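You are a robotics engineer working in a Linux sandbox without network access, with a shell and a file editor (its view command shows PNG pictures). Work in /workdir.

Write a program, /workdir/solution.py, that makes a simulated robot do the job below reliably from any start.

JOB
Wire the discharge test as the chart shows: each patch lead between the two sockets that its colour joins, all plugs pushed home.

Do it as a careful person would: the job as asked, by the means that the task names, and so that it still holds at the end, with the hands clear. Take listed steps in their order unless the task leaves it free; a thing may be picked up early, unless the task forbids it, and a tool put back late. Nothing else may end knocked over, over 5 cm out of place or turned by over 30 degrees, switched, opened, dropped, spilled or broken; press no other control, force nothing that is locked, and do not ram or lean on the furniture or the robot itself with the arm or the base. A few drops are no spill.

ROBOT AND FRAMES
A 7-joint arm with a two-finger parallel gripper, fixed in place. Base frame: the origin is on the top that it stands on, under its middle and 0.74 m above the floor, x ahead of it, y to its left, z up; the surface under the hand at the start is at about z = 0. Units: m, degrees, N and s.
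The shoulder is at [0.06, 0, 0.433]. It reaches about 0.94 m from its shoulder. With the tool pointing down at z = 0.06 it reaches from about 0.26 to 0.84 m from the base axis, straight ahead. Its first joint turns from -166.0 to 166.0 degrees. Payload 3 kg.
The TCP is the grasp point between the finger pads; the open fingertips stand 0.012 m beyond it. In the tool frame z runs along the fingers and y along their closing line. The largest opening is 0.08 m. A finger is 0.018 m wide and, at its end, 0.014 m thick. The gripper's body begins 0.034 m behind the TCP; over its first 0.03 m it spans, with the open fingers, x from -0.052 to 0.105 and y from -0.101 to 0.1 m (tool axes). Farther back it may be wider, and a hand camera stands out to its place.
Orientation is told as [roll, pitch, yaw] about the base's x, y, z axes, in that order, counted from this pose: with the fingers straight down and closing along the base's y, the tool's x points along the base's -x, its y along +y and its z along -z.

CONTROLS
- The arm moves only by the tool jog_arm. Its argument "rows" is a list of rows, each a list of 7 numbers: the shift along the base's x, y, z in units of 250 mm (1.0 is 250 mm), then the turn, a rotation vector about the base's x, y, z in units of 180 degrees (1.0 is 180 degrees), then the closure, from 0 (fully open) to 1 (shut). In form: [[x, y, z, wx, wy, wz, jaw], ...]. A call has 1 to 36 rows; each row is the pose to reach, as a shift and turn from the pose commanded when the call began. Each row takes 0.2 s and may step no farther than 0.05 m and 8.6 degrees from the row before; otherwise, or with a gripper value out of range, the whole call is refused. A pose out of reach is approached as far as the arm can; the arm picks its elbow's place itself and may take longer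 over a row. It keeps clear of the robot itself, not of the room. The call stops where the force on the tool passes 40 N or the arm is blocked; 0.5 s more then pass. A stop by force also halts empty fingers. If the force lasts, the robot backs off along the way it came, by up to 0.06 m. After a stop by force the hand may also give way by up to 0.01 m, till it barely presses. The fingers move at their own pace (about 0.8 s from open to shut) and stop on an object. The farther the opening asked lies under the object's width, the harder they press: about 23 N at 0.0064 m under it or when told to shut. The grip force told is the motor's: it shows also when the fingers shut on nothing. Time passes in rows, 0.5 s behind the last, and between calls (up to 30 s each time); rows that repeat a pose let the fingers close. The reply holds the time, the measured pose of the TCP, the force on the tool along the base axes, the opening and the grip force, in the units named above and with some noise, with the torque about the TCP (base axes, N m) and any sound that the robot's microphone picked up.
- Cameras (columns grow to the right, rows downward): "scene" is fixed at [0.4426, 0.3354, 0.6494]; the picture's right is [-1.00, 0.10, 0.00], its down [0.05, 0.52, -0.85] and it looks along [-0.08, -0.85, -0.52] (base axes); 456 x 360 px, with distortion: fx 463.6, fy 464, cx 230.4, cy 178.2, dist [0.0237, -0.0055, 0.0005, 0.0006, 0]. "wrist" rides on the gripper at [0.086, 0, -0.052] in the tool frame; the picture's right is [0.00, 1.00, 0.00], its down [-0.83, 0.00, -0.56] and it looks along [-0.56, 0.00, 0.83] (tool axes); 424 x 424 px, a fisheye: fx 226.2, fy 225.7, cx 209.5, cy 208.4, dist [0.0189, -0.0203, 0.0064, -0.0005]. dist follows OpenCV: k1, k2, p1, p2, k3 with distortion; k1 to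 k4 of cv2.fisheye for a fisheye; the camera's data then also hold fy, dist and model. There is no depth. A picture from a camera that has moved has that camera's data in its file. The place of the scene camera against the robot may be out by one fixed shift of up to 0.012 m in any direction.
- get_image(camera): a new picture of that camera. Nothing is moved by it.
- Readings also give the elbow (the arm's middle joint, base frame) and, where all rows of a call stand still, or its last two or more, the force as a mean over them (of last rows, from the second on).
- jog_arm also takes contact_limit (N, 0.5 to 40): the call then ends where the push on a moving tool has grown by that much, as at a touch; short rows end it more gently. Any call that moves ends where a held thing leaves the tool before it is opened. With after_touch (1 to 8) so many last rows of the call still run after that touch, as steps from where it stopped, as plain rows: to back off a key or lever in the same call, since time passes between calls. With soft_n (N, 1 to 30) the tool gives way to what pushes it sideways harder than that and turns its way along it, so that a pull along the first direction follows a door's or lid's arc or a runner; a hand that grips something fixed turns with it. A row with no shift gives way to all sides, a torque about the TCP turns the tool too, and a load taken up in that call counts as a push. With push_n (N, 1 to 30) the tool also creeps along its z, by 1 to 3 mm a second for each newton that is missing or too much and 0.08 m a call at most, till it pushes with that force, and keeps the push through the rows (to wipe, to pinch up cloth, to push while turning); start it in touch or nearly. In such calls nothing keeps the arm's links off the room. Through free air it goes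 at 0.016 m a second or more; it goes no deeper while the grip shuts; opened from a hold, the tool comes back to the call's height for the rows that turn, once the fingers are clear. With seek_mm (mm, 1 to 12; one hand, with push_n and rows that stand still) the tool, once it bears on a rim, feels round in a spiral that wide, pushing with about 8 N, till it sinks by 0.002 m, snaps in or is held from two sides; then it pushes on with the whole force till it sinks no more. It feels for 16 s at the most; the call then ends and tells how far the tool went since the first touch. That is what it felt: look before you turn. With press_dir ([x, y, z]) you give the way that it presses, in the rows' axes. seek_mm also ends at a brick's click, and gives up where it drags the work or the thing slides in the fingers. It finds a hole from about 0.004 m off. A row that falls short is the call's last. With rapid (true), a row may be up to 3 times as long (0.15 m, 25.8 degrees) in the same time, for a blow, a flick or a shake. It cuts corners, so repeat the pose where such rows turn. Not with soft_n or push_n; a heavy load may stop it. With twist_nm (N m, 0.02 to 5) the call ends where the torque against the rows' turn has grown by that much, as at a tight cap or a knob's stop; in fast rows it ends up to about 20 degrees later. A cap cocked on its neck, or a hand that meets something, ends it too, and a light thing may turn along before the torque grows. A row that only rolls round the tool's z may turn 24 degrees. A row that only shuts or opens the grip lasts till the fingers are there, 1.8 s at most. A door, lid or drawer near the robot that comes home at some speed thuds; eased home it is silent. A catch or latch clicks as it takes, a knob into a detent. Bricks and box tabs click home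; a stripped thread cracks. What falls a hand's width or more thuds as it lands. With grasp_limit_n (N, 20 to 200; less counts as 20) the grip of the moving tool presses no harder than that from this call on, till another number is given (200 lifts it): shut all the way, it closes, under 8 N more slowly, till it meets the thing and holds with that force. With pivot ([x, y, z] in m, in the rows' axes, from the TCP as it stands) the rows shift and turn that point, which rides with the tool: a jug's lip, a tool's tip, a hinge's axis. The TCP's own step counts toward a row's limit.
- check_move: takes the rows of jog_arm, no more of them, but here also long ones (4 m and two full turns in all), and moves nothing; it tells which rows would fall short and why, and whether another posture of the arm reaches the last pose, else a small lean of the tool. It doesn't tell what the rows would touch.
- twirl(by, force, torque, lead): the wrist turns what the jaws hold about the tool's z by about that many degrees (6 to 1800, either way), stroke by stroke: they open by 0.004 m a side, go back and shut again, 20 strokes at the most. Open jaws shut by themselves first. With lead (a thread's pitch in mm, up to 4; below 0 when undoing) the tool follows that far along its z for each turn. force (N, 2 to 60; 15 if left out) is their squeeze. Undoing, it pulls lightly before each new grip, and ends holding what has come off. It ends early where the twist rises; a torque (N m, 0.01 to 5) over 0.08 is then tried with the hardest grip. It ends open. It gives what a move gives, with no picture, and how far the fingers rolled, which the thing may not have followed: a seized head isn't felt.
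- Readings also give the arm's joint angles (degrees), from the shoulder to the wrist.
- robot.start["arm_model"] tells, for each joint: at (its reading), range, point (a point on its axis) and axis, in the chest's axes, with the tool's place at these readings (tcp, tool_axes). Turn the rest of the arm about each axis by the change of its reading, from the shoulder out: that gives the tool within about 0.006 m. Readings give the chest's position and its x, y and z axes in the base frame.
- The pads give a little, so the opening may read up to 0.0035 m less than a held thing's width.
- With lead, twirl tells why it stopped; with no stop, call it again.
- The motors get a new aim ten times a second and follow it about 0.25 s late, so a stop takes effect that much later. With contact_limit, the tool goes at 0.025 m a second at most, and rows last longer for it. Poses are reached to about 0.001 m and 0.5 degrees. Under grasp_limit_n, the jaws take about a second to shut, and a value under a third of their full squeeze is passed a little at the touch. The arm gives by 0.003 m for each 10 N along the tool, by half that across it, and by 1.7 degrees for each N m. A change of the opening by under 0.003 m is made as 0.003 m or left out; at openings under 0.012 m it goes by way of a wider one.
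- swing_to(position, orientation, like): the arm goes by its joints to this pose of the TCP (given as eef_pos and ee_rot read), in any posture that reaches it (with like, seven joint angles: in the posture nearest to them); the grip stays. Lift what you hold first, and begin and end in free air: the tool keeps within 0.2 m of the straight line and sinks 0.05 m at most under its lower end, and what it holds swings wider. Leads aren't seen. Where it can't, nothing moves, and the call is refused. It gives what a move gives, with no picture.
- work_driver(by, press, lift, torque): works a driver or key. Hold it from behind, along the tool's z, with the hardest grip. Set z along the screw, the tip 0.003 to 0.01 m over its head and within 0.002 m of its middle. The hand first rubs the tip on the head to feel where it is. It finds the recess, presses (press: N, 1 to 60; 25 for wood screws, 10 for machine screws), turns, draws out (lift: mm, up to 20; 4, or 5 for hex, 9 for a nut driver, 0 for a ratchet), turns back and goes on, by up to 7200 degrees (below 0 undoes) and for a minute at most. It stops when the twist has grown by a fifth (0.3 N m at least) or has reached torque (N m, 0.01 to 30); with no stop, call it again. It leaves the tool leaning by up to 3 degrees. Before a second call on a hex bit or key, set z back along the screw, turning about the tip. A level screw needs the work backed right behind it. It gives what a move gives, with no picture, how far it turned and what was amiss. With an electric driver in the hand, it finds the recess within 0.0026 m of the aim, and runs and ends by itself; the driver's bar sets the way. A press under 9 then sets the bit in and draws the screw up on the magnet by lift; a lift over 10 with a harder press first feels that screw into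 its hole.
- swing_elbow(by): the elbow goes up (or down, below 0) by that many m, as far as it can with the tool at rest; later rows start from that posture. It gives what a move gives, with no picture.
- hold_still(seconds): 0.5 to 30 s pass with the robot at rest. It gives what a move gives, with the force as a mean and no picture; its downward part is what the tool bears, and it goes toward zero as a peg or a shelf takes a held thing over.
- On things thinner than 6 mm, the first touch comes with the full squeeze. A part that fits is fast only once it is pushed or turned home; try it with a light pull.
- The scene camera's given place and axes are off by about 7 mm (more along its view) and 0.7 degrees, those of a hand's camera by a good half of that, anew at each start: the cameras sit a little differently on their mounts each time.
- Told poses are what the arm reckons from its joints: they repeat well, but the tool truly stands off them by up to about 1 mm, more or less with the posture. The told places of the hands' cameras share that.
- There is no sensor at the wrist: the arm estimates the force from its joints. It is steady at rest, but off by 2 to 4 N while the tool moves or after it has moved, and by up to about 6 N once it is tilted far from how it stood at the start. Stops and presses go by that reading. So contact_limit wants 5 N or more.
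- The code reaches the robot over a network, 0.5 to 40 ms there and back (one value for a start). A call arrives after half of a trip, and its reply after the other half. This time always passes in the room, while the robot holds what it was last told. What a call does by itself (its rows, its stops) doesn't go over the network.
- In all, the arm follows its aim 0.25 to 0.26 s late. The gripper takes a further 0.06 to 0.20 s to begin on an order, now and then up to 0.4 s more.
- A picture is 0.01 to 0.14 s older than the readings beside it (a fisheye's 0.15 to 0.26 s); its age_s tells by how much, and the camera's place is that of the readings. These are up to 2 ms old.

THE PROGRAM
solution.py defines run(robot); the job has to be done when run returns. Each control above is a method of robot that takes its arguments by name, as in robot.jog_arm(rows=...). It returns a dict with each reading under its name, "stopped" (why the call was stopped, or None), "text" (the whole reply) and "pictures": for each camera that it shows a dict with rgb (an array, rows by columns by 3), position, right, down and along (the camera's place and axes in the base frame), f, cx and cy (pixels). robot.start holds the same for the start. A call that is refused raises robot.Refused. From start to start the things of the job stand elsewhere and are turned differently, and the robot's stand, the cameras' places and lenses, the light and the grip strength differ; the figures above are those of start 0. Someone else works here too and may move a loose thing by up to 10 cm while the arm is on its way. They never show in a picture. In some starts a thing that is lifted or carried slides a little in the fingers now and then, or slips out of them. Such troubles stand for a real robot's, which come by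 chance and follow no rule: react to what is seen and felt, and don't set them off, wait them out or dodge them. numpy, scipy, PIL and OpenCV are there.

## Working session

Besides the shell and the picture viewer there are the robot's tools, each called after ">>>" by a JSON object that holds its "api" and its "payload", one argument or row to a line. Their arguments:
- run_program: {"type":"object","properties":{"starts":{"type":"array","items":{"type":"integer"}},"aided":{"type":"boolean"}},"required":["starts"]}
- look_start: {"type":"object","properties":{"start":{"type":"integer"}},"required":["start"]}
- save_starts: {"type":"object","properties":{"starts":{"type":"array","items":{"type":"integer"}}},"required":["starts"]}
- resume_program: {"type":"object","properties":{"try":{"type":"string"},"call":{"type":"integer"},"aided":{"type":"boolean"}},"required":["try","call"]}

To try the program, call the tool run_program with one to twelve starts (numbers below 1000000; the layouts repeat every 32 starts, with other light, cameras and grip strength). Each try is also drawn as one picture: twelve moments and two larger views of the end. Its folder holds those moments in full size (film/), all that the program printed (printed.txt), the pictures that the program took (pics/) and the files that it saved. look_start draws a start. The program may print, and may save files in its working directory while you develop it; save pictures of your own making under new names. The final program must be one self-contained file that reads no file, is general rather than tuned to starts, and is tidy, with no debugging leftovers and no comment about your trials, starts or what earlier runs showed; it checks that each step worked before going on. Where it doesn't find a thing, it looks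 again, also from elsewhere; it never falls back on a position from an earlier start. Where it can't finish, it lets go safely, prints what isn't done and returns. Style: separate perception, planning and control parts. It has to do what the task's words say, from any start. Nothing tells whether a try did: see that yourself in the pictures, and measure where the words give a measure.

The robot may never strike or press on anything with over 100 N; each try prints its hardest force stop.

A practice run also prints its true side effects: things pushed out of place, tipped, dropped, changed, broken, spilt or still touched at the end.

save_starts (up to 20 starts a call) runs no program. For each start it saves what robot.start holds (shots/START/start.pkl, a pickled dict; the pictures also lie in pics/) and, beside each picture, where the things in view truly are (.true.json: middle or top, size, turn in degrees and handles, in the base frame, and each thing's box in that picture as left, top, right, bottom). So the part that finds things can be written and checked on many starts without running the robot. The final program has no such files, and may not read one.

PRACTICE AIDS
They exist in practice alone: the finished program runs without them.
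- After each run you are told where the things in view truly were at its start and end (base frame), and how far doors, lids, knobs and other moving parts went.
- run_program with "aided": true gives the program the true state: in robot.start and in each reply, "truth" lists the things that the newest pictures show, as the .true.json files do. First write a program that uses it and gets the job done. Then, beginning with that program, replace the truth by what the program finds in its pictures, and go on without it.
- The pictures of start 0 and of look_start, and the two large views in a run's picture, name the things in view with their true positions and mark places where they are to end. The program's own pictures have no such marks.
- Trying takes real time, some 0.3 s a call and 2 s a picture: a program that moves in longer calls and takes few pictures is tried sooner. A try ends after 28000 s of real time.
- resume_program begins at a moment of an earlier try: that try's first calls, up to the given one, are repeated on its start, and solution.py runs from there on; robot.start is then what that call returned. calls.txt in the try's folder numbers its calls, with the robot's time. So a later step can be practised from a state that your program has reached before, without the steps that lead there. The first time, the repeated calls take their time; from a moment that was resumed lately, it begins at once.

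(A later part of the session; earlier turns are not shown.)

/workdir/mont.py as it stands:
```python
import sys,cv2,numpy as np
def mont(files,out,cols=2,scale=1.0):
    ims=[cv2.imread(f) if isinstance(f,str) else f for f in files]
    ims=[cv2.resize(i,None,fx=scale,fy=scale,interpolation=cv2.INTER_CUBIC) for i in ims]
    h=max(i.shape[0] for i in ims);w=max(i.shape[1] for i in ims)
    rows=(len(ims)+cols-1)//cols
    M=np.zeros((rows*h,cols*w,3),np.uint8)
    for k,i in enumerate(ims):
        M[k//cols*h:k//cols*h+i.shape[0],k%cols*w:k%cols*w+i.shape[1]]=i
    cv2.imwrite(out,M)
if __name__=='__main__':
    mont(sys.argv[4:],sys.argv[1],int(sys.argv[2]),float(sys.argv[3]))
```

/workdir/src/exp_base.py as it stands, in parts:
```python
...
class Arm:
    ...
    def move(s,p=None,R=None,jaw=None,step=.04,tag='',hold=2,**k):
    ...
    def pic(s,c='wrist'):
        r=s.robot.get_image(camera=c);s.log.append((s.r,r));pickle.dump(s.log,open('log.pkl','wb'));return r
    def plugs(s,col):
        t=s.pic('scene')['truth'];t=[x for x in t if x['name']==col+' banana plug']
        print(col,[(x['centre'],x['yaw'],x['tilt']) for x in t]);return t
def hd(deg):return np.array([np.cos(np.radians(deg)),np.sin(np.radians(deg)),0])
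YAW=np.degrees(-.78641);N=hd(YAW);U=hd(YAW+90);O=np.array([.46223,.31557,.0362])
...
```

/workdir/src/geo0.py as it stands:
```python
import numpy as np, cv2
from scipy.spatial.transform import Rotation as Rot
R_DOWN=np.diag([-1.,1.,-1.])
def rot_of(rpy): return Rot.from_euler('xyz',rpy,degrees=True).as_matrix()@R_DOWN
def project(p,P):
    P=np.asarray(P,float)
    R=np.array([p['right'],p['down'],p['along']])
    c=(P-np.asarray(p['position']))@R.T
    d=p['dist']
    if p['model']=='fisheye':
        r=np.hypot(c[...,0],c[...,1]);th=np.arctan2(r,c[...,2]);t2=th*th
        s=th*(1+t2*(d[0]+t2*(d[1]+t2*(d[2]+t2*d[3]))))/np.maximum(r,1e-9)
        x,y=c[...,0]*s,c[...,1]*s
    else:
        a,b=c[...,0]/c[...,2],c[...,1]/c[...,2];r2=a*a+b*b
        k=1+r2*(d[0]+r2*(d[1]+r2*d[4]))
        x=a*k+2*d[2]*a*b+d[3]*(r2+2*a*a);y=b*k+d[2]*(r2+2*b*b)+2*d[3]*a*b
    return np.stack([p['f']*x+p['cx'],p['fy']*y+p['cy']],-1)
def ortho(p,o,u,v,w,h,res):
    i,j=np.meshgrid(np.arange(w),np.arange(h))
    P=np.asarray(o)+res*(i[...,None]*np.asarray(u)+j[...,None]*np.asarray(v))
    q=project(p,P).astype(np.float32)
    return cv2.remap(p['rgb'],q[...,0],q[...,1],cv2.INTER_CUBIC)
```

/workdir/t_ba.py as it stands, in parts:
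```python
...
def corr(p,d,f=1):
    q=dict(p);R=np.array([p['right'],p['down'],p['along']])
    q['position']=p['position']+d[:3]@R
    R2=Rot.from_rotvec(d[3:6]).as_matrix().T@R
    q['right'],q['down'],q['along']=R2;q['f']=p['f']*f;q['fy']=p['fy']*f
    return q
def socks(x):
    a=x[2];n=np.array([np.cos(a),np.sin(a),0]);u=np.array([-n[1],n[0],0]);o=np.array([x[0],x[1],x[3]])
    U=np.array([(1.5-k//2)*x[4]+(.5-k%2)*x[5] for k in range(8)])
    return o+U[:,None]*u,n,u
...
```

View /workdir/v/a.png

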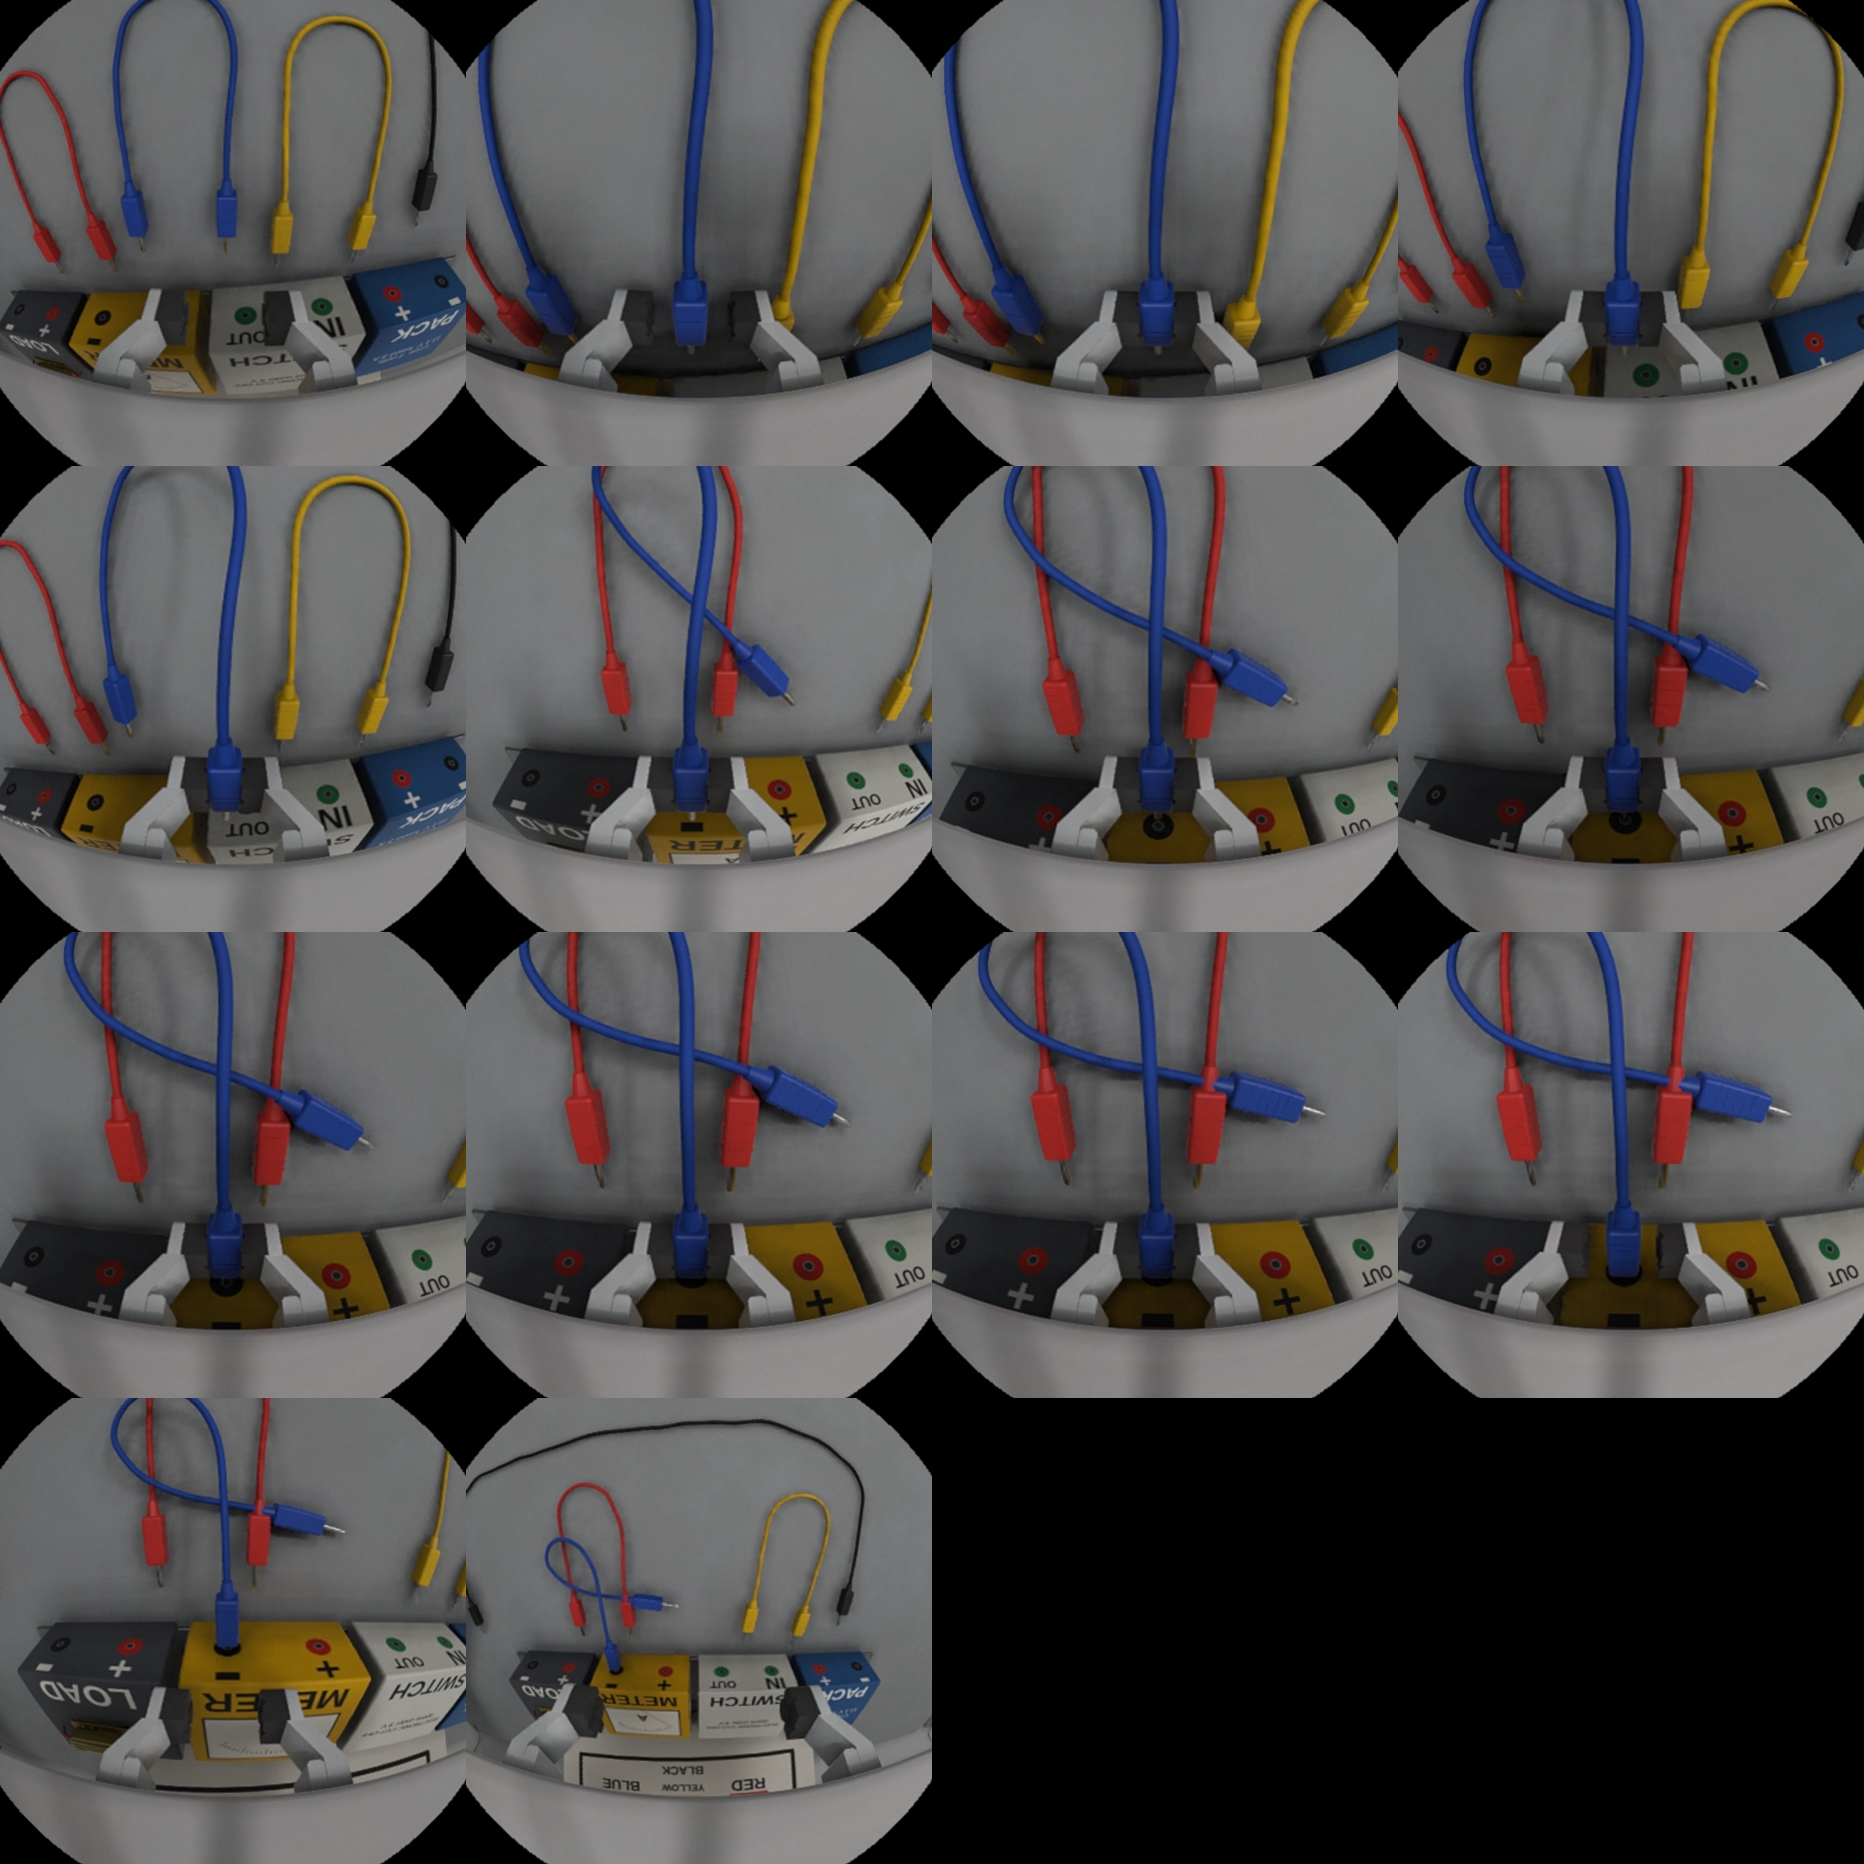

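View /workdir/v/b.png

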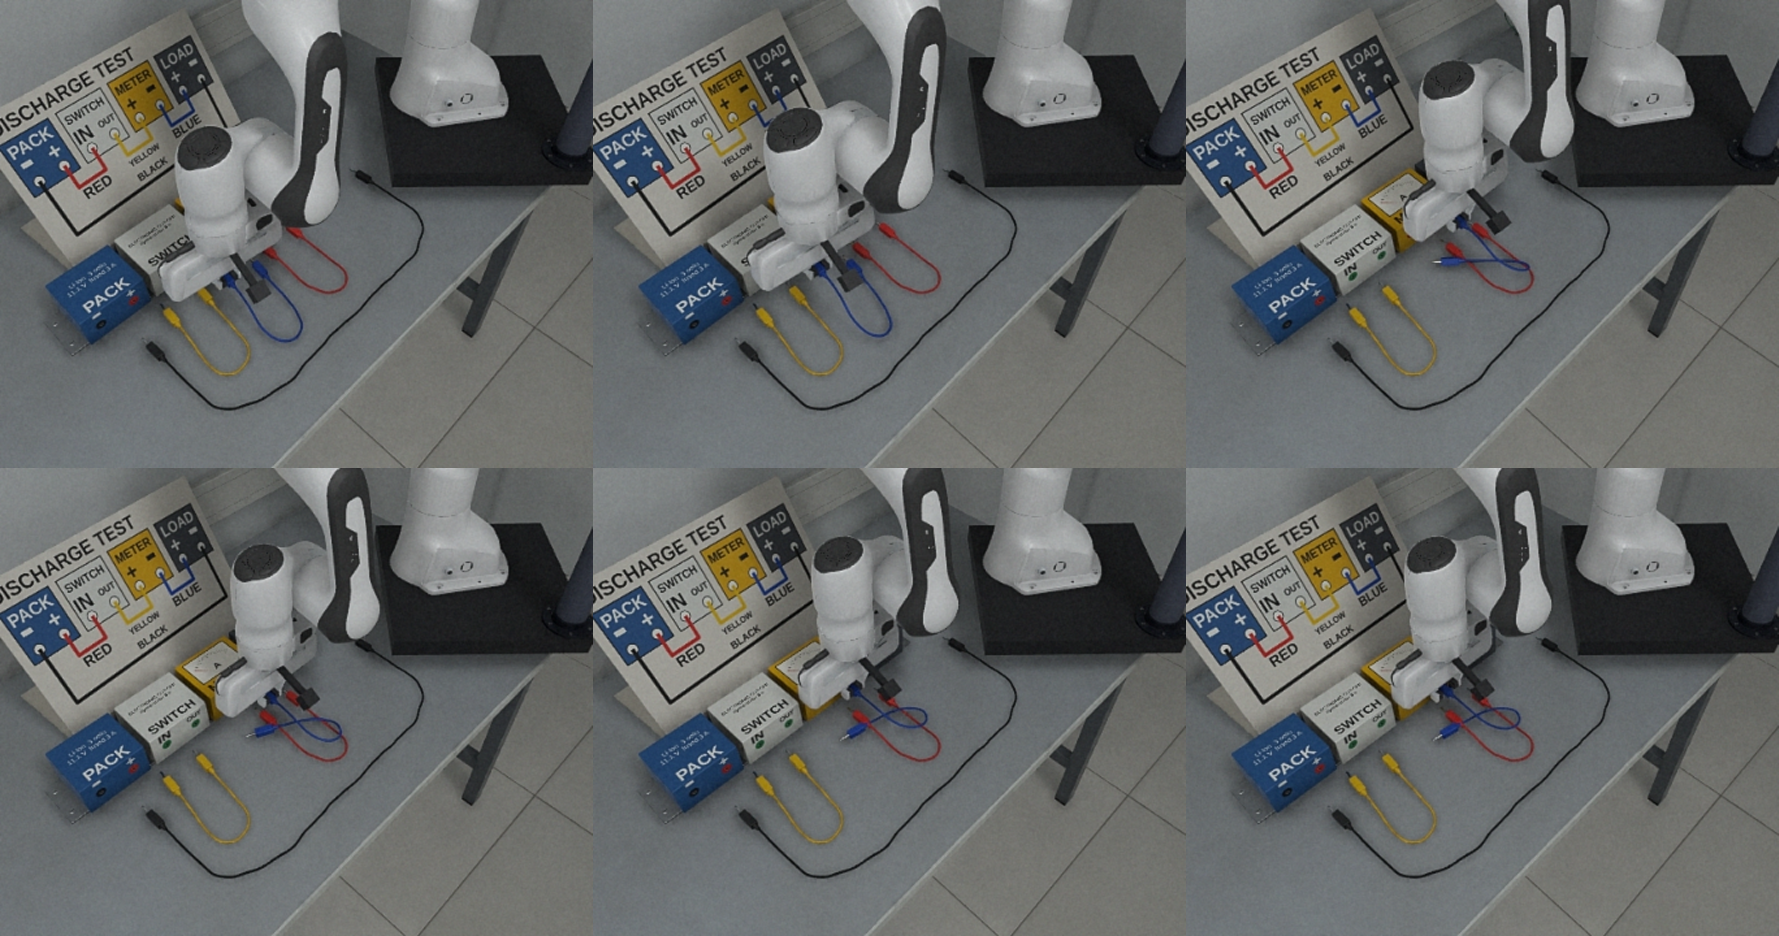

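```bash
cd /workdir; cat > t_gap.py <<'E'
exec(open('t_ba.py').read().split("x=np.r_[.465")[0])
x=pickle.load(open('v/x10.pkl','rb'))
S,n,u=socks(x)
log=pickle.load(open('runs/004_start10/log.pkl','rb'))
W=[(a,l['pictures']['wrist']) for a,l in log if 'wrist' in l['pictures']]
ims=[]
for k in (-3,-2,-1):
    q=corr(W[k][1],x[6:12])
    c=S[5].copy();c[2]=.0425
    im=ortho(q,c-.06*n+.02*u,n,-u,900,400,1e-4)[...,::-1].copy()
    im=np.clip(im*2.,0,255).astype(np.uint8)
    for xx in range(0,900,50): cv2.line(im,(xx,0),(xx,30 if xx%100==0 else 15),(0,255,0),2)
    cv2.line(im,(600,0),(600,400),(0,255,0),1);cv2.line(im,(0,200),(900,200),(0,255,0),1)
    ims.append(im)
from mont import mont
mont(ims,'v/a.png',3,.6)
for a,p in W[-6:-2]: print(np.round([(a['eef_pos']-S[5])@v for v in (n,u,z)],4),a['moment'])
E
python3 t_gap.py; cat runs/004_start10/calls.txt | tail -16 | tr '\n' ';'
```

```text
[-0.0345 -0.0006  0.0071] [-0.05, 0.12, -0.04]
[-0.0241 -0.0003  0.0069] [-0.15, 0.23, -0.05]
[-0.0221 -0.0006  0.0068] [-0.07, 0.16, -0.04]
[-0.0222 -0.0005  0.0068] [-0.17, 0.03, -0.05]
39 39.3 s jog_arm;40 39.4 s get_image;41 40.9 s jog_arm;42 42.4 s jog_arm;43 44.0 s jog_arm;44 44.0 s get_image;45 44.1 s get_image;46 46.5 s jog_arm;47 46.5 s get_image;48 46.5 s get_image;49 47.9 s jog_arm;50 48.0 s get_image;51 48.0 s get_image;52 50.0 s jog_arm;53 50.0 s get_image;54 50.0 s get_image;
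```

View /workdir/v/a.png

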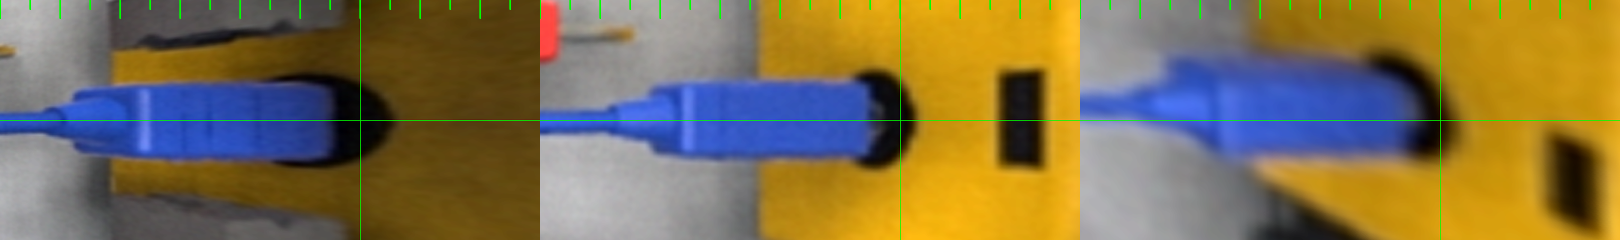

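```bash
cd /workdir; cat src/geo0.py src/exp_base.py > solution.py; cat >> solution.py <<'E'
def run(robot):
    a=Arm(robot);a.jaw=1
    a.p=a.p+np.array([4.7,-5.1,.6])/1000;a.R=rot_of([0,0,YAW])
    for i in range(8):
        a.move(a.p+.0015*N,step=.001,tag='in')
        e=np.array(a.r['eef_pos'])-S[5];print('   n,u,z',np.round([e@N,e@U,e@Z],4),'push',np.array(a.r.get('mean force',a.r['force']))@N,a.r['moment'],[(x['centre'],x['yaw'],x['tilt']) for x in a.r['truth'] if x['name']=='blue banana plug'])
        if a.r['stopped']:break
    a.pic();a.plugs('blue')
    a.move(np.array(a.r['eef_pos']))
    a.move(jaw=.65,hold=3);a.pic();a.plugs('blue')
    a.move(a.p+.06*Z);a.pic();a.plugs('blue')
E
```

```text
(no output)
```

>>> {"api": "resume_program", "payload": {
  "try": "runs/004_start10",
  "call": 43,
  "aided": true
}}

```text
start 10: the program ran to its end; ended at 59 s after 17 calls; force stops 0; side effects: none; picture: runs/005_start10/film.png
truly, at the start (base frame, m): red patch lead middle [0.281, 0.347, 0.003]; red banana plug middle [0.373, 0.3, 0.007], turned -135.0 degrees; red banana plug middle [0.328, 0.255, 0.007], turned -135.0 degrees; yellow patch lead middle [0.436, 0.487, 0.003]; yellow banana plug middle [0.524, 0.433, 0.007], turned -140.0 degrees; yellow banana plug middle [0.475, 0.391, 0.007], turned -140.0 degrees; blue patch lead middle [0.351, 0.437, 0.003]; blue banana plug middle [0.436, 0.379, 0.007], turned -142.0 degrees; blue banana plug middle [0.385, 0.339, 0.007], turned -142.0 degrees; black patch lead middle [0.254, 0.414, 0.002]; black banana plug middle [0.193, 0.121, 0.007], turned -133.0 degrees; black banana plug middle [0.541, 0.494, 0.007], turned -133.0 degrees; wiring chart middle [0.61, 0.148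, 0.133], turned -131.0 degrees
truly, at the end (base frame, m): red patch lead middle [0.282, 0.347, 0.003]; red banana plug middle [0.374, 0.3, 0.007], turned -136.0 degrees; red banana plug middle [0.328, 0.255, 0.007], turned -135.0 degrees; yellow patch lead middle [0.436, 0.487, 0.003]; yellow banana plug middle [0.524, 0.433, 0.007], turned -140.0 degrees; yellow banana plug middle [0.475, 0.391, 0.007], turned -140.0 degrees; blue patch lead middle [0.308, 0.307, 0.019]; blue banana plug middle [0.393, 0.254, 0.036], turned -135.0 degrees; blue banana plug middle [0.382, 0.338, 0.007], turned -55.0 degrees; black patch lead middle [0.254, 0.414, 0.002]; black banana plug middle [0.193, 0.121, 0.007], turned -133.0 degrees; black banana plug middle [0.541, 0.494, 0.007], turned -133.0 degrees; wiring chart middle [0.61, 0.148, 0.133], turned -131.0 degrees
, 16.02, -4.74] w 0.0124 30.5 q7 79.7 []
   n,u,z [-0.0217 -0.0006  0.0074] push -20.706050669450168 [-0.1, 0.14, -0.05] [([0.39, 0.257, 0.036], -134.0, 89), ([0.382, 0.338, 0.007], -55.0, 89)]
in t 46.6 err [-3.9  4.8 -0.6] [-0.2, 0.5, -44.6] F [-9.25, 12.55, -4.61] w 0.0124 31.3 q7 79.6 ['heard: snap']
   n,u,z [-0.0181 -0.0002  0.0073] push -15.417281010986668 [-0.12, 0.21, -0.02] [([0.393, 0.254, 0.037], -135.0, 89), ([0.382, 0.338, 0.007], -55.0, 89)]
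in t 48.0 err [-5.   5.8 -0.5] [-0.2, 0.5, -44.5] F [-11.58, 15.01, -4.4] w 0.0124 31.1 q7 79.5 []
   n,u,z [-0.0181 -0.0003  0.0074] push -18.80441377095344 [-0.16, 0.17, -0.03] [([0.393, 0.254, 0.037], -135.0, 89), ([0.382, 0.338, 0.007], -55.0, 89)]
in t 49.3 err [-6.   6.8 -0.5] [-0.2, 0.6, -44.4] F [-14.15, 17.42, -4.2] w 0.0124 31.1 q7 79.4 []
   n,u,z [-0.0181 -0.0003  0.0074] push -22.325689262414553 [-0.12, 0.19, -0.06] [([0.393, 0.254, 0.037], -134.0, 88), ([0.382, 0.338, 0.007], -55.0, 89)]
in t 50.7 err [-7.1  7.9 -0.5] [-0.2, 0.6, -44.3] F [-16.6, 19.82, -4.1] w 0.0124 31.2 q7 79.3 []
   n,u,z [-0.0181 -0.0003  0.0074] push -25.75511962178197 [-0.14, 0.18, -0.04] [([0.393, 0.254, 0.037], -134.0, 88), ([0.382, 0.338, 0.007], -55.0, 89)]
in t 52.0 err [-8.2  8.9 -0.5] [-0.2, 0.6, -44.2] F [-19.01, 22.19, -3.98] w 0.0124 30.9 q7 79.2 []
   n,u,z [-0.018  -0.0004  0.0074] push -29.135059686568425 [-0.12, 0.18, -0.07] [([0.393, 0.254, 0.037], -134.0, 88), ([0.382, 0.338, 0.007], -55.0, 89)]
in t 53.3 err [-9.2  9.9 -0.5] [-0.2, 0.7, -44.1] F [-21.34, 24.5, -3.83] w 0.0124 31.2 q7 79.1 []
   n,u,z [-0.018  -0.0004  0.0074] push -32.41601916219295 [-0.12, 0.19, -0.06] [([0.393, 0.254, 0.037], -134.0, 88), ([0.382, 0.338, 0.007], -55.0, 89)]
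in t 54.7 err [-9.2  9.9 -0.7] [-0.2, 0.8, -44.1] F [-22.08, 24.95, -3.23] w 0.0124 30.8 q7 78.9 []
   n,u,z [-0.0164 -0.0004  0.0072] push -33.2572683129012 [-0.12, 0.16, -0.02] [([0.393, 0.254, 0.036], -134.0, 89), ([0.382, 0.338, 0.007], -55.0, 89)]
blue [([0.393, 0.254, 0.036], -134.0, 89), ([0.382, 0.338, 0.007], -55.0, 89)]
 t 55.9 err [ 0.2  0.2 -0.3] [-0.1, 0.2, -44.9] F [0.08, 3.26, -1.23] w 0.0121 30.6 q7 79.7 []
 t 57.5 err [ 0.3  0.2 -0.3] [-0.1, 0.2, -44.9] F [0.52, 1.59, -0.1] w 0.0282 0.1 q7 79.7 []
blue [([0.393, 0.254, 0.036], -135.0, 90), ([0.382, 0.338, 0.007], -55.0, 89)]
 t 58.9 err [-0.6  0.4 -0.1] [-0.1, 0.2, -44.9] F [0.54, 0.57, -1.66] w 0.0282 0.1 q7 79.7 []
blue [([0.393, 0.254, 0.036], -135.0, 90), ([0.382, 0.338, 0.007], -55.0, 89)]
```

```bash
cd /workdir; cat >> src/exp_base.py <<'E'
def rel(a,col):
    t=a.robot.get_image(camera='scene')
    a.log.append((a.r,t))
    out=[]
    for x in t['truth']:
        if x['name']==col+' banana plug':
            e=np.array(x['centre'])-O;out.append((round(e@N,3).item(),round(e@U,3).item(),x['centre'][2],round((x['yaw']+90-YAW+180)%360-180),x['tilt']))
    e=np.array(a.r['eef_pos'])-O
    print('   ',col,'tcp',np.round([e@N,e@U,a.r['eef_pos'][2]],3),out)
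def grab(a,t):
    yaw=t['yaw']+90;d=hd(yaw);g=np.array(t['centre'])-.012*d;g[2]=.014
    a.move(g+.06*Z,rot_of([0,0,yaw]),.6)
    a.move(g+.01*Z,step=.03,hold=0);a.move(g,step=.004)
    a.move(jaw=1,hold=5,tag='grip');return g
def P(n,u,z):return np.array([O[0],O[1],0])+n*N+u*U+z*Z
E
cat src/geo0.py src/exp_base.py > solution.py; cat >> solution.py <<'E'
def run(robot):
    a=Arm(robot);a.show=lambda t:0
    t=a.plugs('red')[0];rel(a,'red')
    g=grab(a,t)
    for h in (.08,.12,.16,.2,.24,.28):
        a.move(g+h*Z,step=.02);rel(a,'red')
    a.move(P(-.1,.157,.29),rot_of([0,0,YAW]),step=.02);rel(a,'red')
    a.move(hold=10);rel(a,'red')
    a.move(P(-.1,-.14,.29),rot_of([0,0,YAW]),step=.02);rel(a,'red')
    for h in (.24,.2,.16,.12,.08,.044):
        a.move(P(-.1,-.14,h),step=.02);rel(a,'red')
    a.pic()
    a.move(P(-.02-.03,-.14,.044),step=.02);rel(a,'red');a.pic()
E
```

```text
(no output)
```

>>> {"api": "run_program", "payload": {
  "starts": [10],
  "aided": true
}}

```text
start 10: the program ran to its end; ended at 38 s after 40 calls; force stops 0; side effects: red patch lead a is still touched; picture: runs/006_start10/film.png
truly, at the start (base frame, m): red patch lead middle [0.281, 0.347, 0.003]; red banana plug middle [0.373, 0.3, 0.007], turned -135.0 degrees; red banana plug middle [0.328, 0.255, 0.007], turned -135.0 degrees; yellow patch lead middle [0.436, 0.487, 0.003]; yellow banana plug middle [0.524, 0.433, 0.007], turned -140.0 degrees; yellow banana plug middle [0.475, 0.391, 0.007], turned -140.0 degrees; blue patch lead middle [0.351, 0.437, 0.003]; blue banana plug middle [0.436, 0.379, 0.007], turned -142.0 degrees; blue banana plug middle [0.385, 0.339, 0.007], turned -142.0 degrees; black patch lead middle [0.254, 0.414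, 0.002]; black banana plug middle [0.193, 0.121, 0.007], turned -133.0 degrees; black banana plug middle [0.541, 0.494, 0.007], turned -133.0 degrees; wiring chart middle [0.61, 0.148, 0.133], turned -131.0 degrees
truly, at the end (base frame, m): red patch lead middle [0.26, 0.312, 0.009]; red banana plug middle [0.337, 0.243, 0.029], turned -135.0 degrees; red banana plug middle [0.292, 0.405, 0.007], turned -16.0 degrees; yellow patch lead middle [0.437, 0.487, 0.003]; yellow banana plug middle [0.524, 0.433, 0.007], turned -140.0 degrees; yellow banana plug middle [0.475, 0.391, 0.007], turned -140.0 degrees; blue patch lead middle [0.346, 0.433, 0.003]; blue banana plug middle [0.436, 0.379, 0.007], turned -140.0 degrees; blue banana plug middle [0.386, 0.34, 0.007], turned -135.0 degrees; black patch lead middle [0.254, 0.414, 0.002]; black banana plug middle [0.193, 0.121, 0.007], turned -133.0 degrees; black banana plug middle [0.541, 0.494, 0.007], turned -133.0 degrees; wiring chart middle [0.61, 0.148, 0.133], turned -131.0 degrees
red [([0.373, 0.3, 0.007], -135.0, 90), ([0.328, 0.255, 0.007], -135.0, 90)]
    red tcp [-0.132 -0.121  0.299] [(-0.052, -0.074, 0.007, 0, 90), (-0.052, -0.138, 0.007, 0, 90)]
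    red tcp [-0.064 -0.074  0.094] [(-0.051, -0.074, 0.079, 0, 90), (-0.052, -0.142, 0.009, -5, 90)]
    red tcp [-0.064 -0.074  0.134] [(-0.051, -0.073, 0.119, 0, 90), (-0.053, -0.147, 0.008, -19, 88)]
    red tcp [-0.064 -0.074  0.174] [(-0.051, -0.073, 0.159, 0, 90), (-0.051, -0.148, 0.01, -72, 71)]
    red tcp [-0.064 -0.074  0.214] [(-0.051, -0.074, 0.199, 0, 90), (-0.049, -0.148, 0.012, -82, 63)]
    red tcp [-0.064 -0.075  0.254] [(-0.052, -0.074, 0.239, 0, 90), (-0.058, -0.142, 0.017, -120, 49)]
    red tcp [-0.064 -0.074  0.294] [(-0.051, -0.073, 0.279, 0, 90), (-0.092, -0.123, 0.022, -140, 27)]
    red tcp [-0.101  0.157  0.29 ] [(-0.088, 0.157, 0.275, 0, 90), (-0.166, 0.078, 0.022, -147, 29)]
    red tcp [-0.101  0.157  0.29 ] [(-0.088, 0.157, 0.275, 0, 90), (-0.167, 0.078, 0.022, -148, 29)]
    red tcp [-0.1  -0.14  0.29] [(-0.087, -0.139, 0.275, 0, 90), (-0.172, -0.045, 0.022, -142, 33)]
    red tcp [-0.1  -0.14  0.24] [(-0.087, -0.139, 0.225, 0, 90), (-0.176, -0.047, 0.016, -90, 54)]
    red tcp [-0.1  -0.14  0.2 ] [(-0.087, -0.139, 0.185, 0, 90), (-0.177, -0.05, 0.012, -73, 69)]
    red tcp [-0.1   -0.14   0.161] [(-0.088, -0.14, 0.146, 0, 90), (-0.177, -0.051, 0.008, -42, 82)]
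    red tcp [-0.1  -0.14  0.12] [(-0.087, -0.139, 0.106, 0, 90), (-0.177, -0.051, 0.008, -42, 82)]
    red tcp [-0.1  -0.14  0.08] [(-0.087, -0.141, 0.065, 0, 90), (-0.177, -0.052, 0.007, 88, 90)]
    red tcp [-0.1   -0.14   0.044] [(-0.087, -0.141, 0.029, 0, 90), (-0.186, -0.054, 0.007, 97, 90)]
    red tcp [-0.05  -0.14   0.044] [(-0.037, -0.14, 0.029, 0, 90), (-0.184, -0.057, 0.007, 119, 90)]
```

```bash
cd /workdir; python3 mont.py v/a.png 4 1 $(ls runs/006_start10/pics/*_scene.png | tail -n +4) $(ls runs/006_start10/pics/*_wrist.png | tail -n 1)
```

```text
(no output)
```

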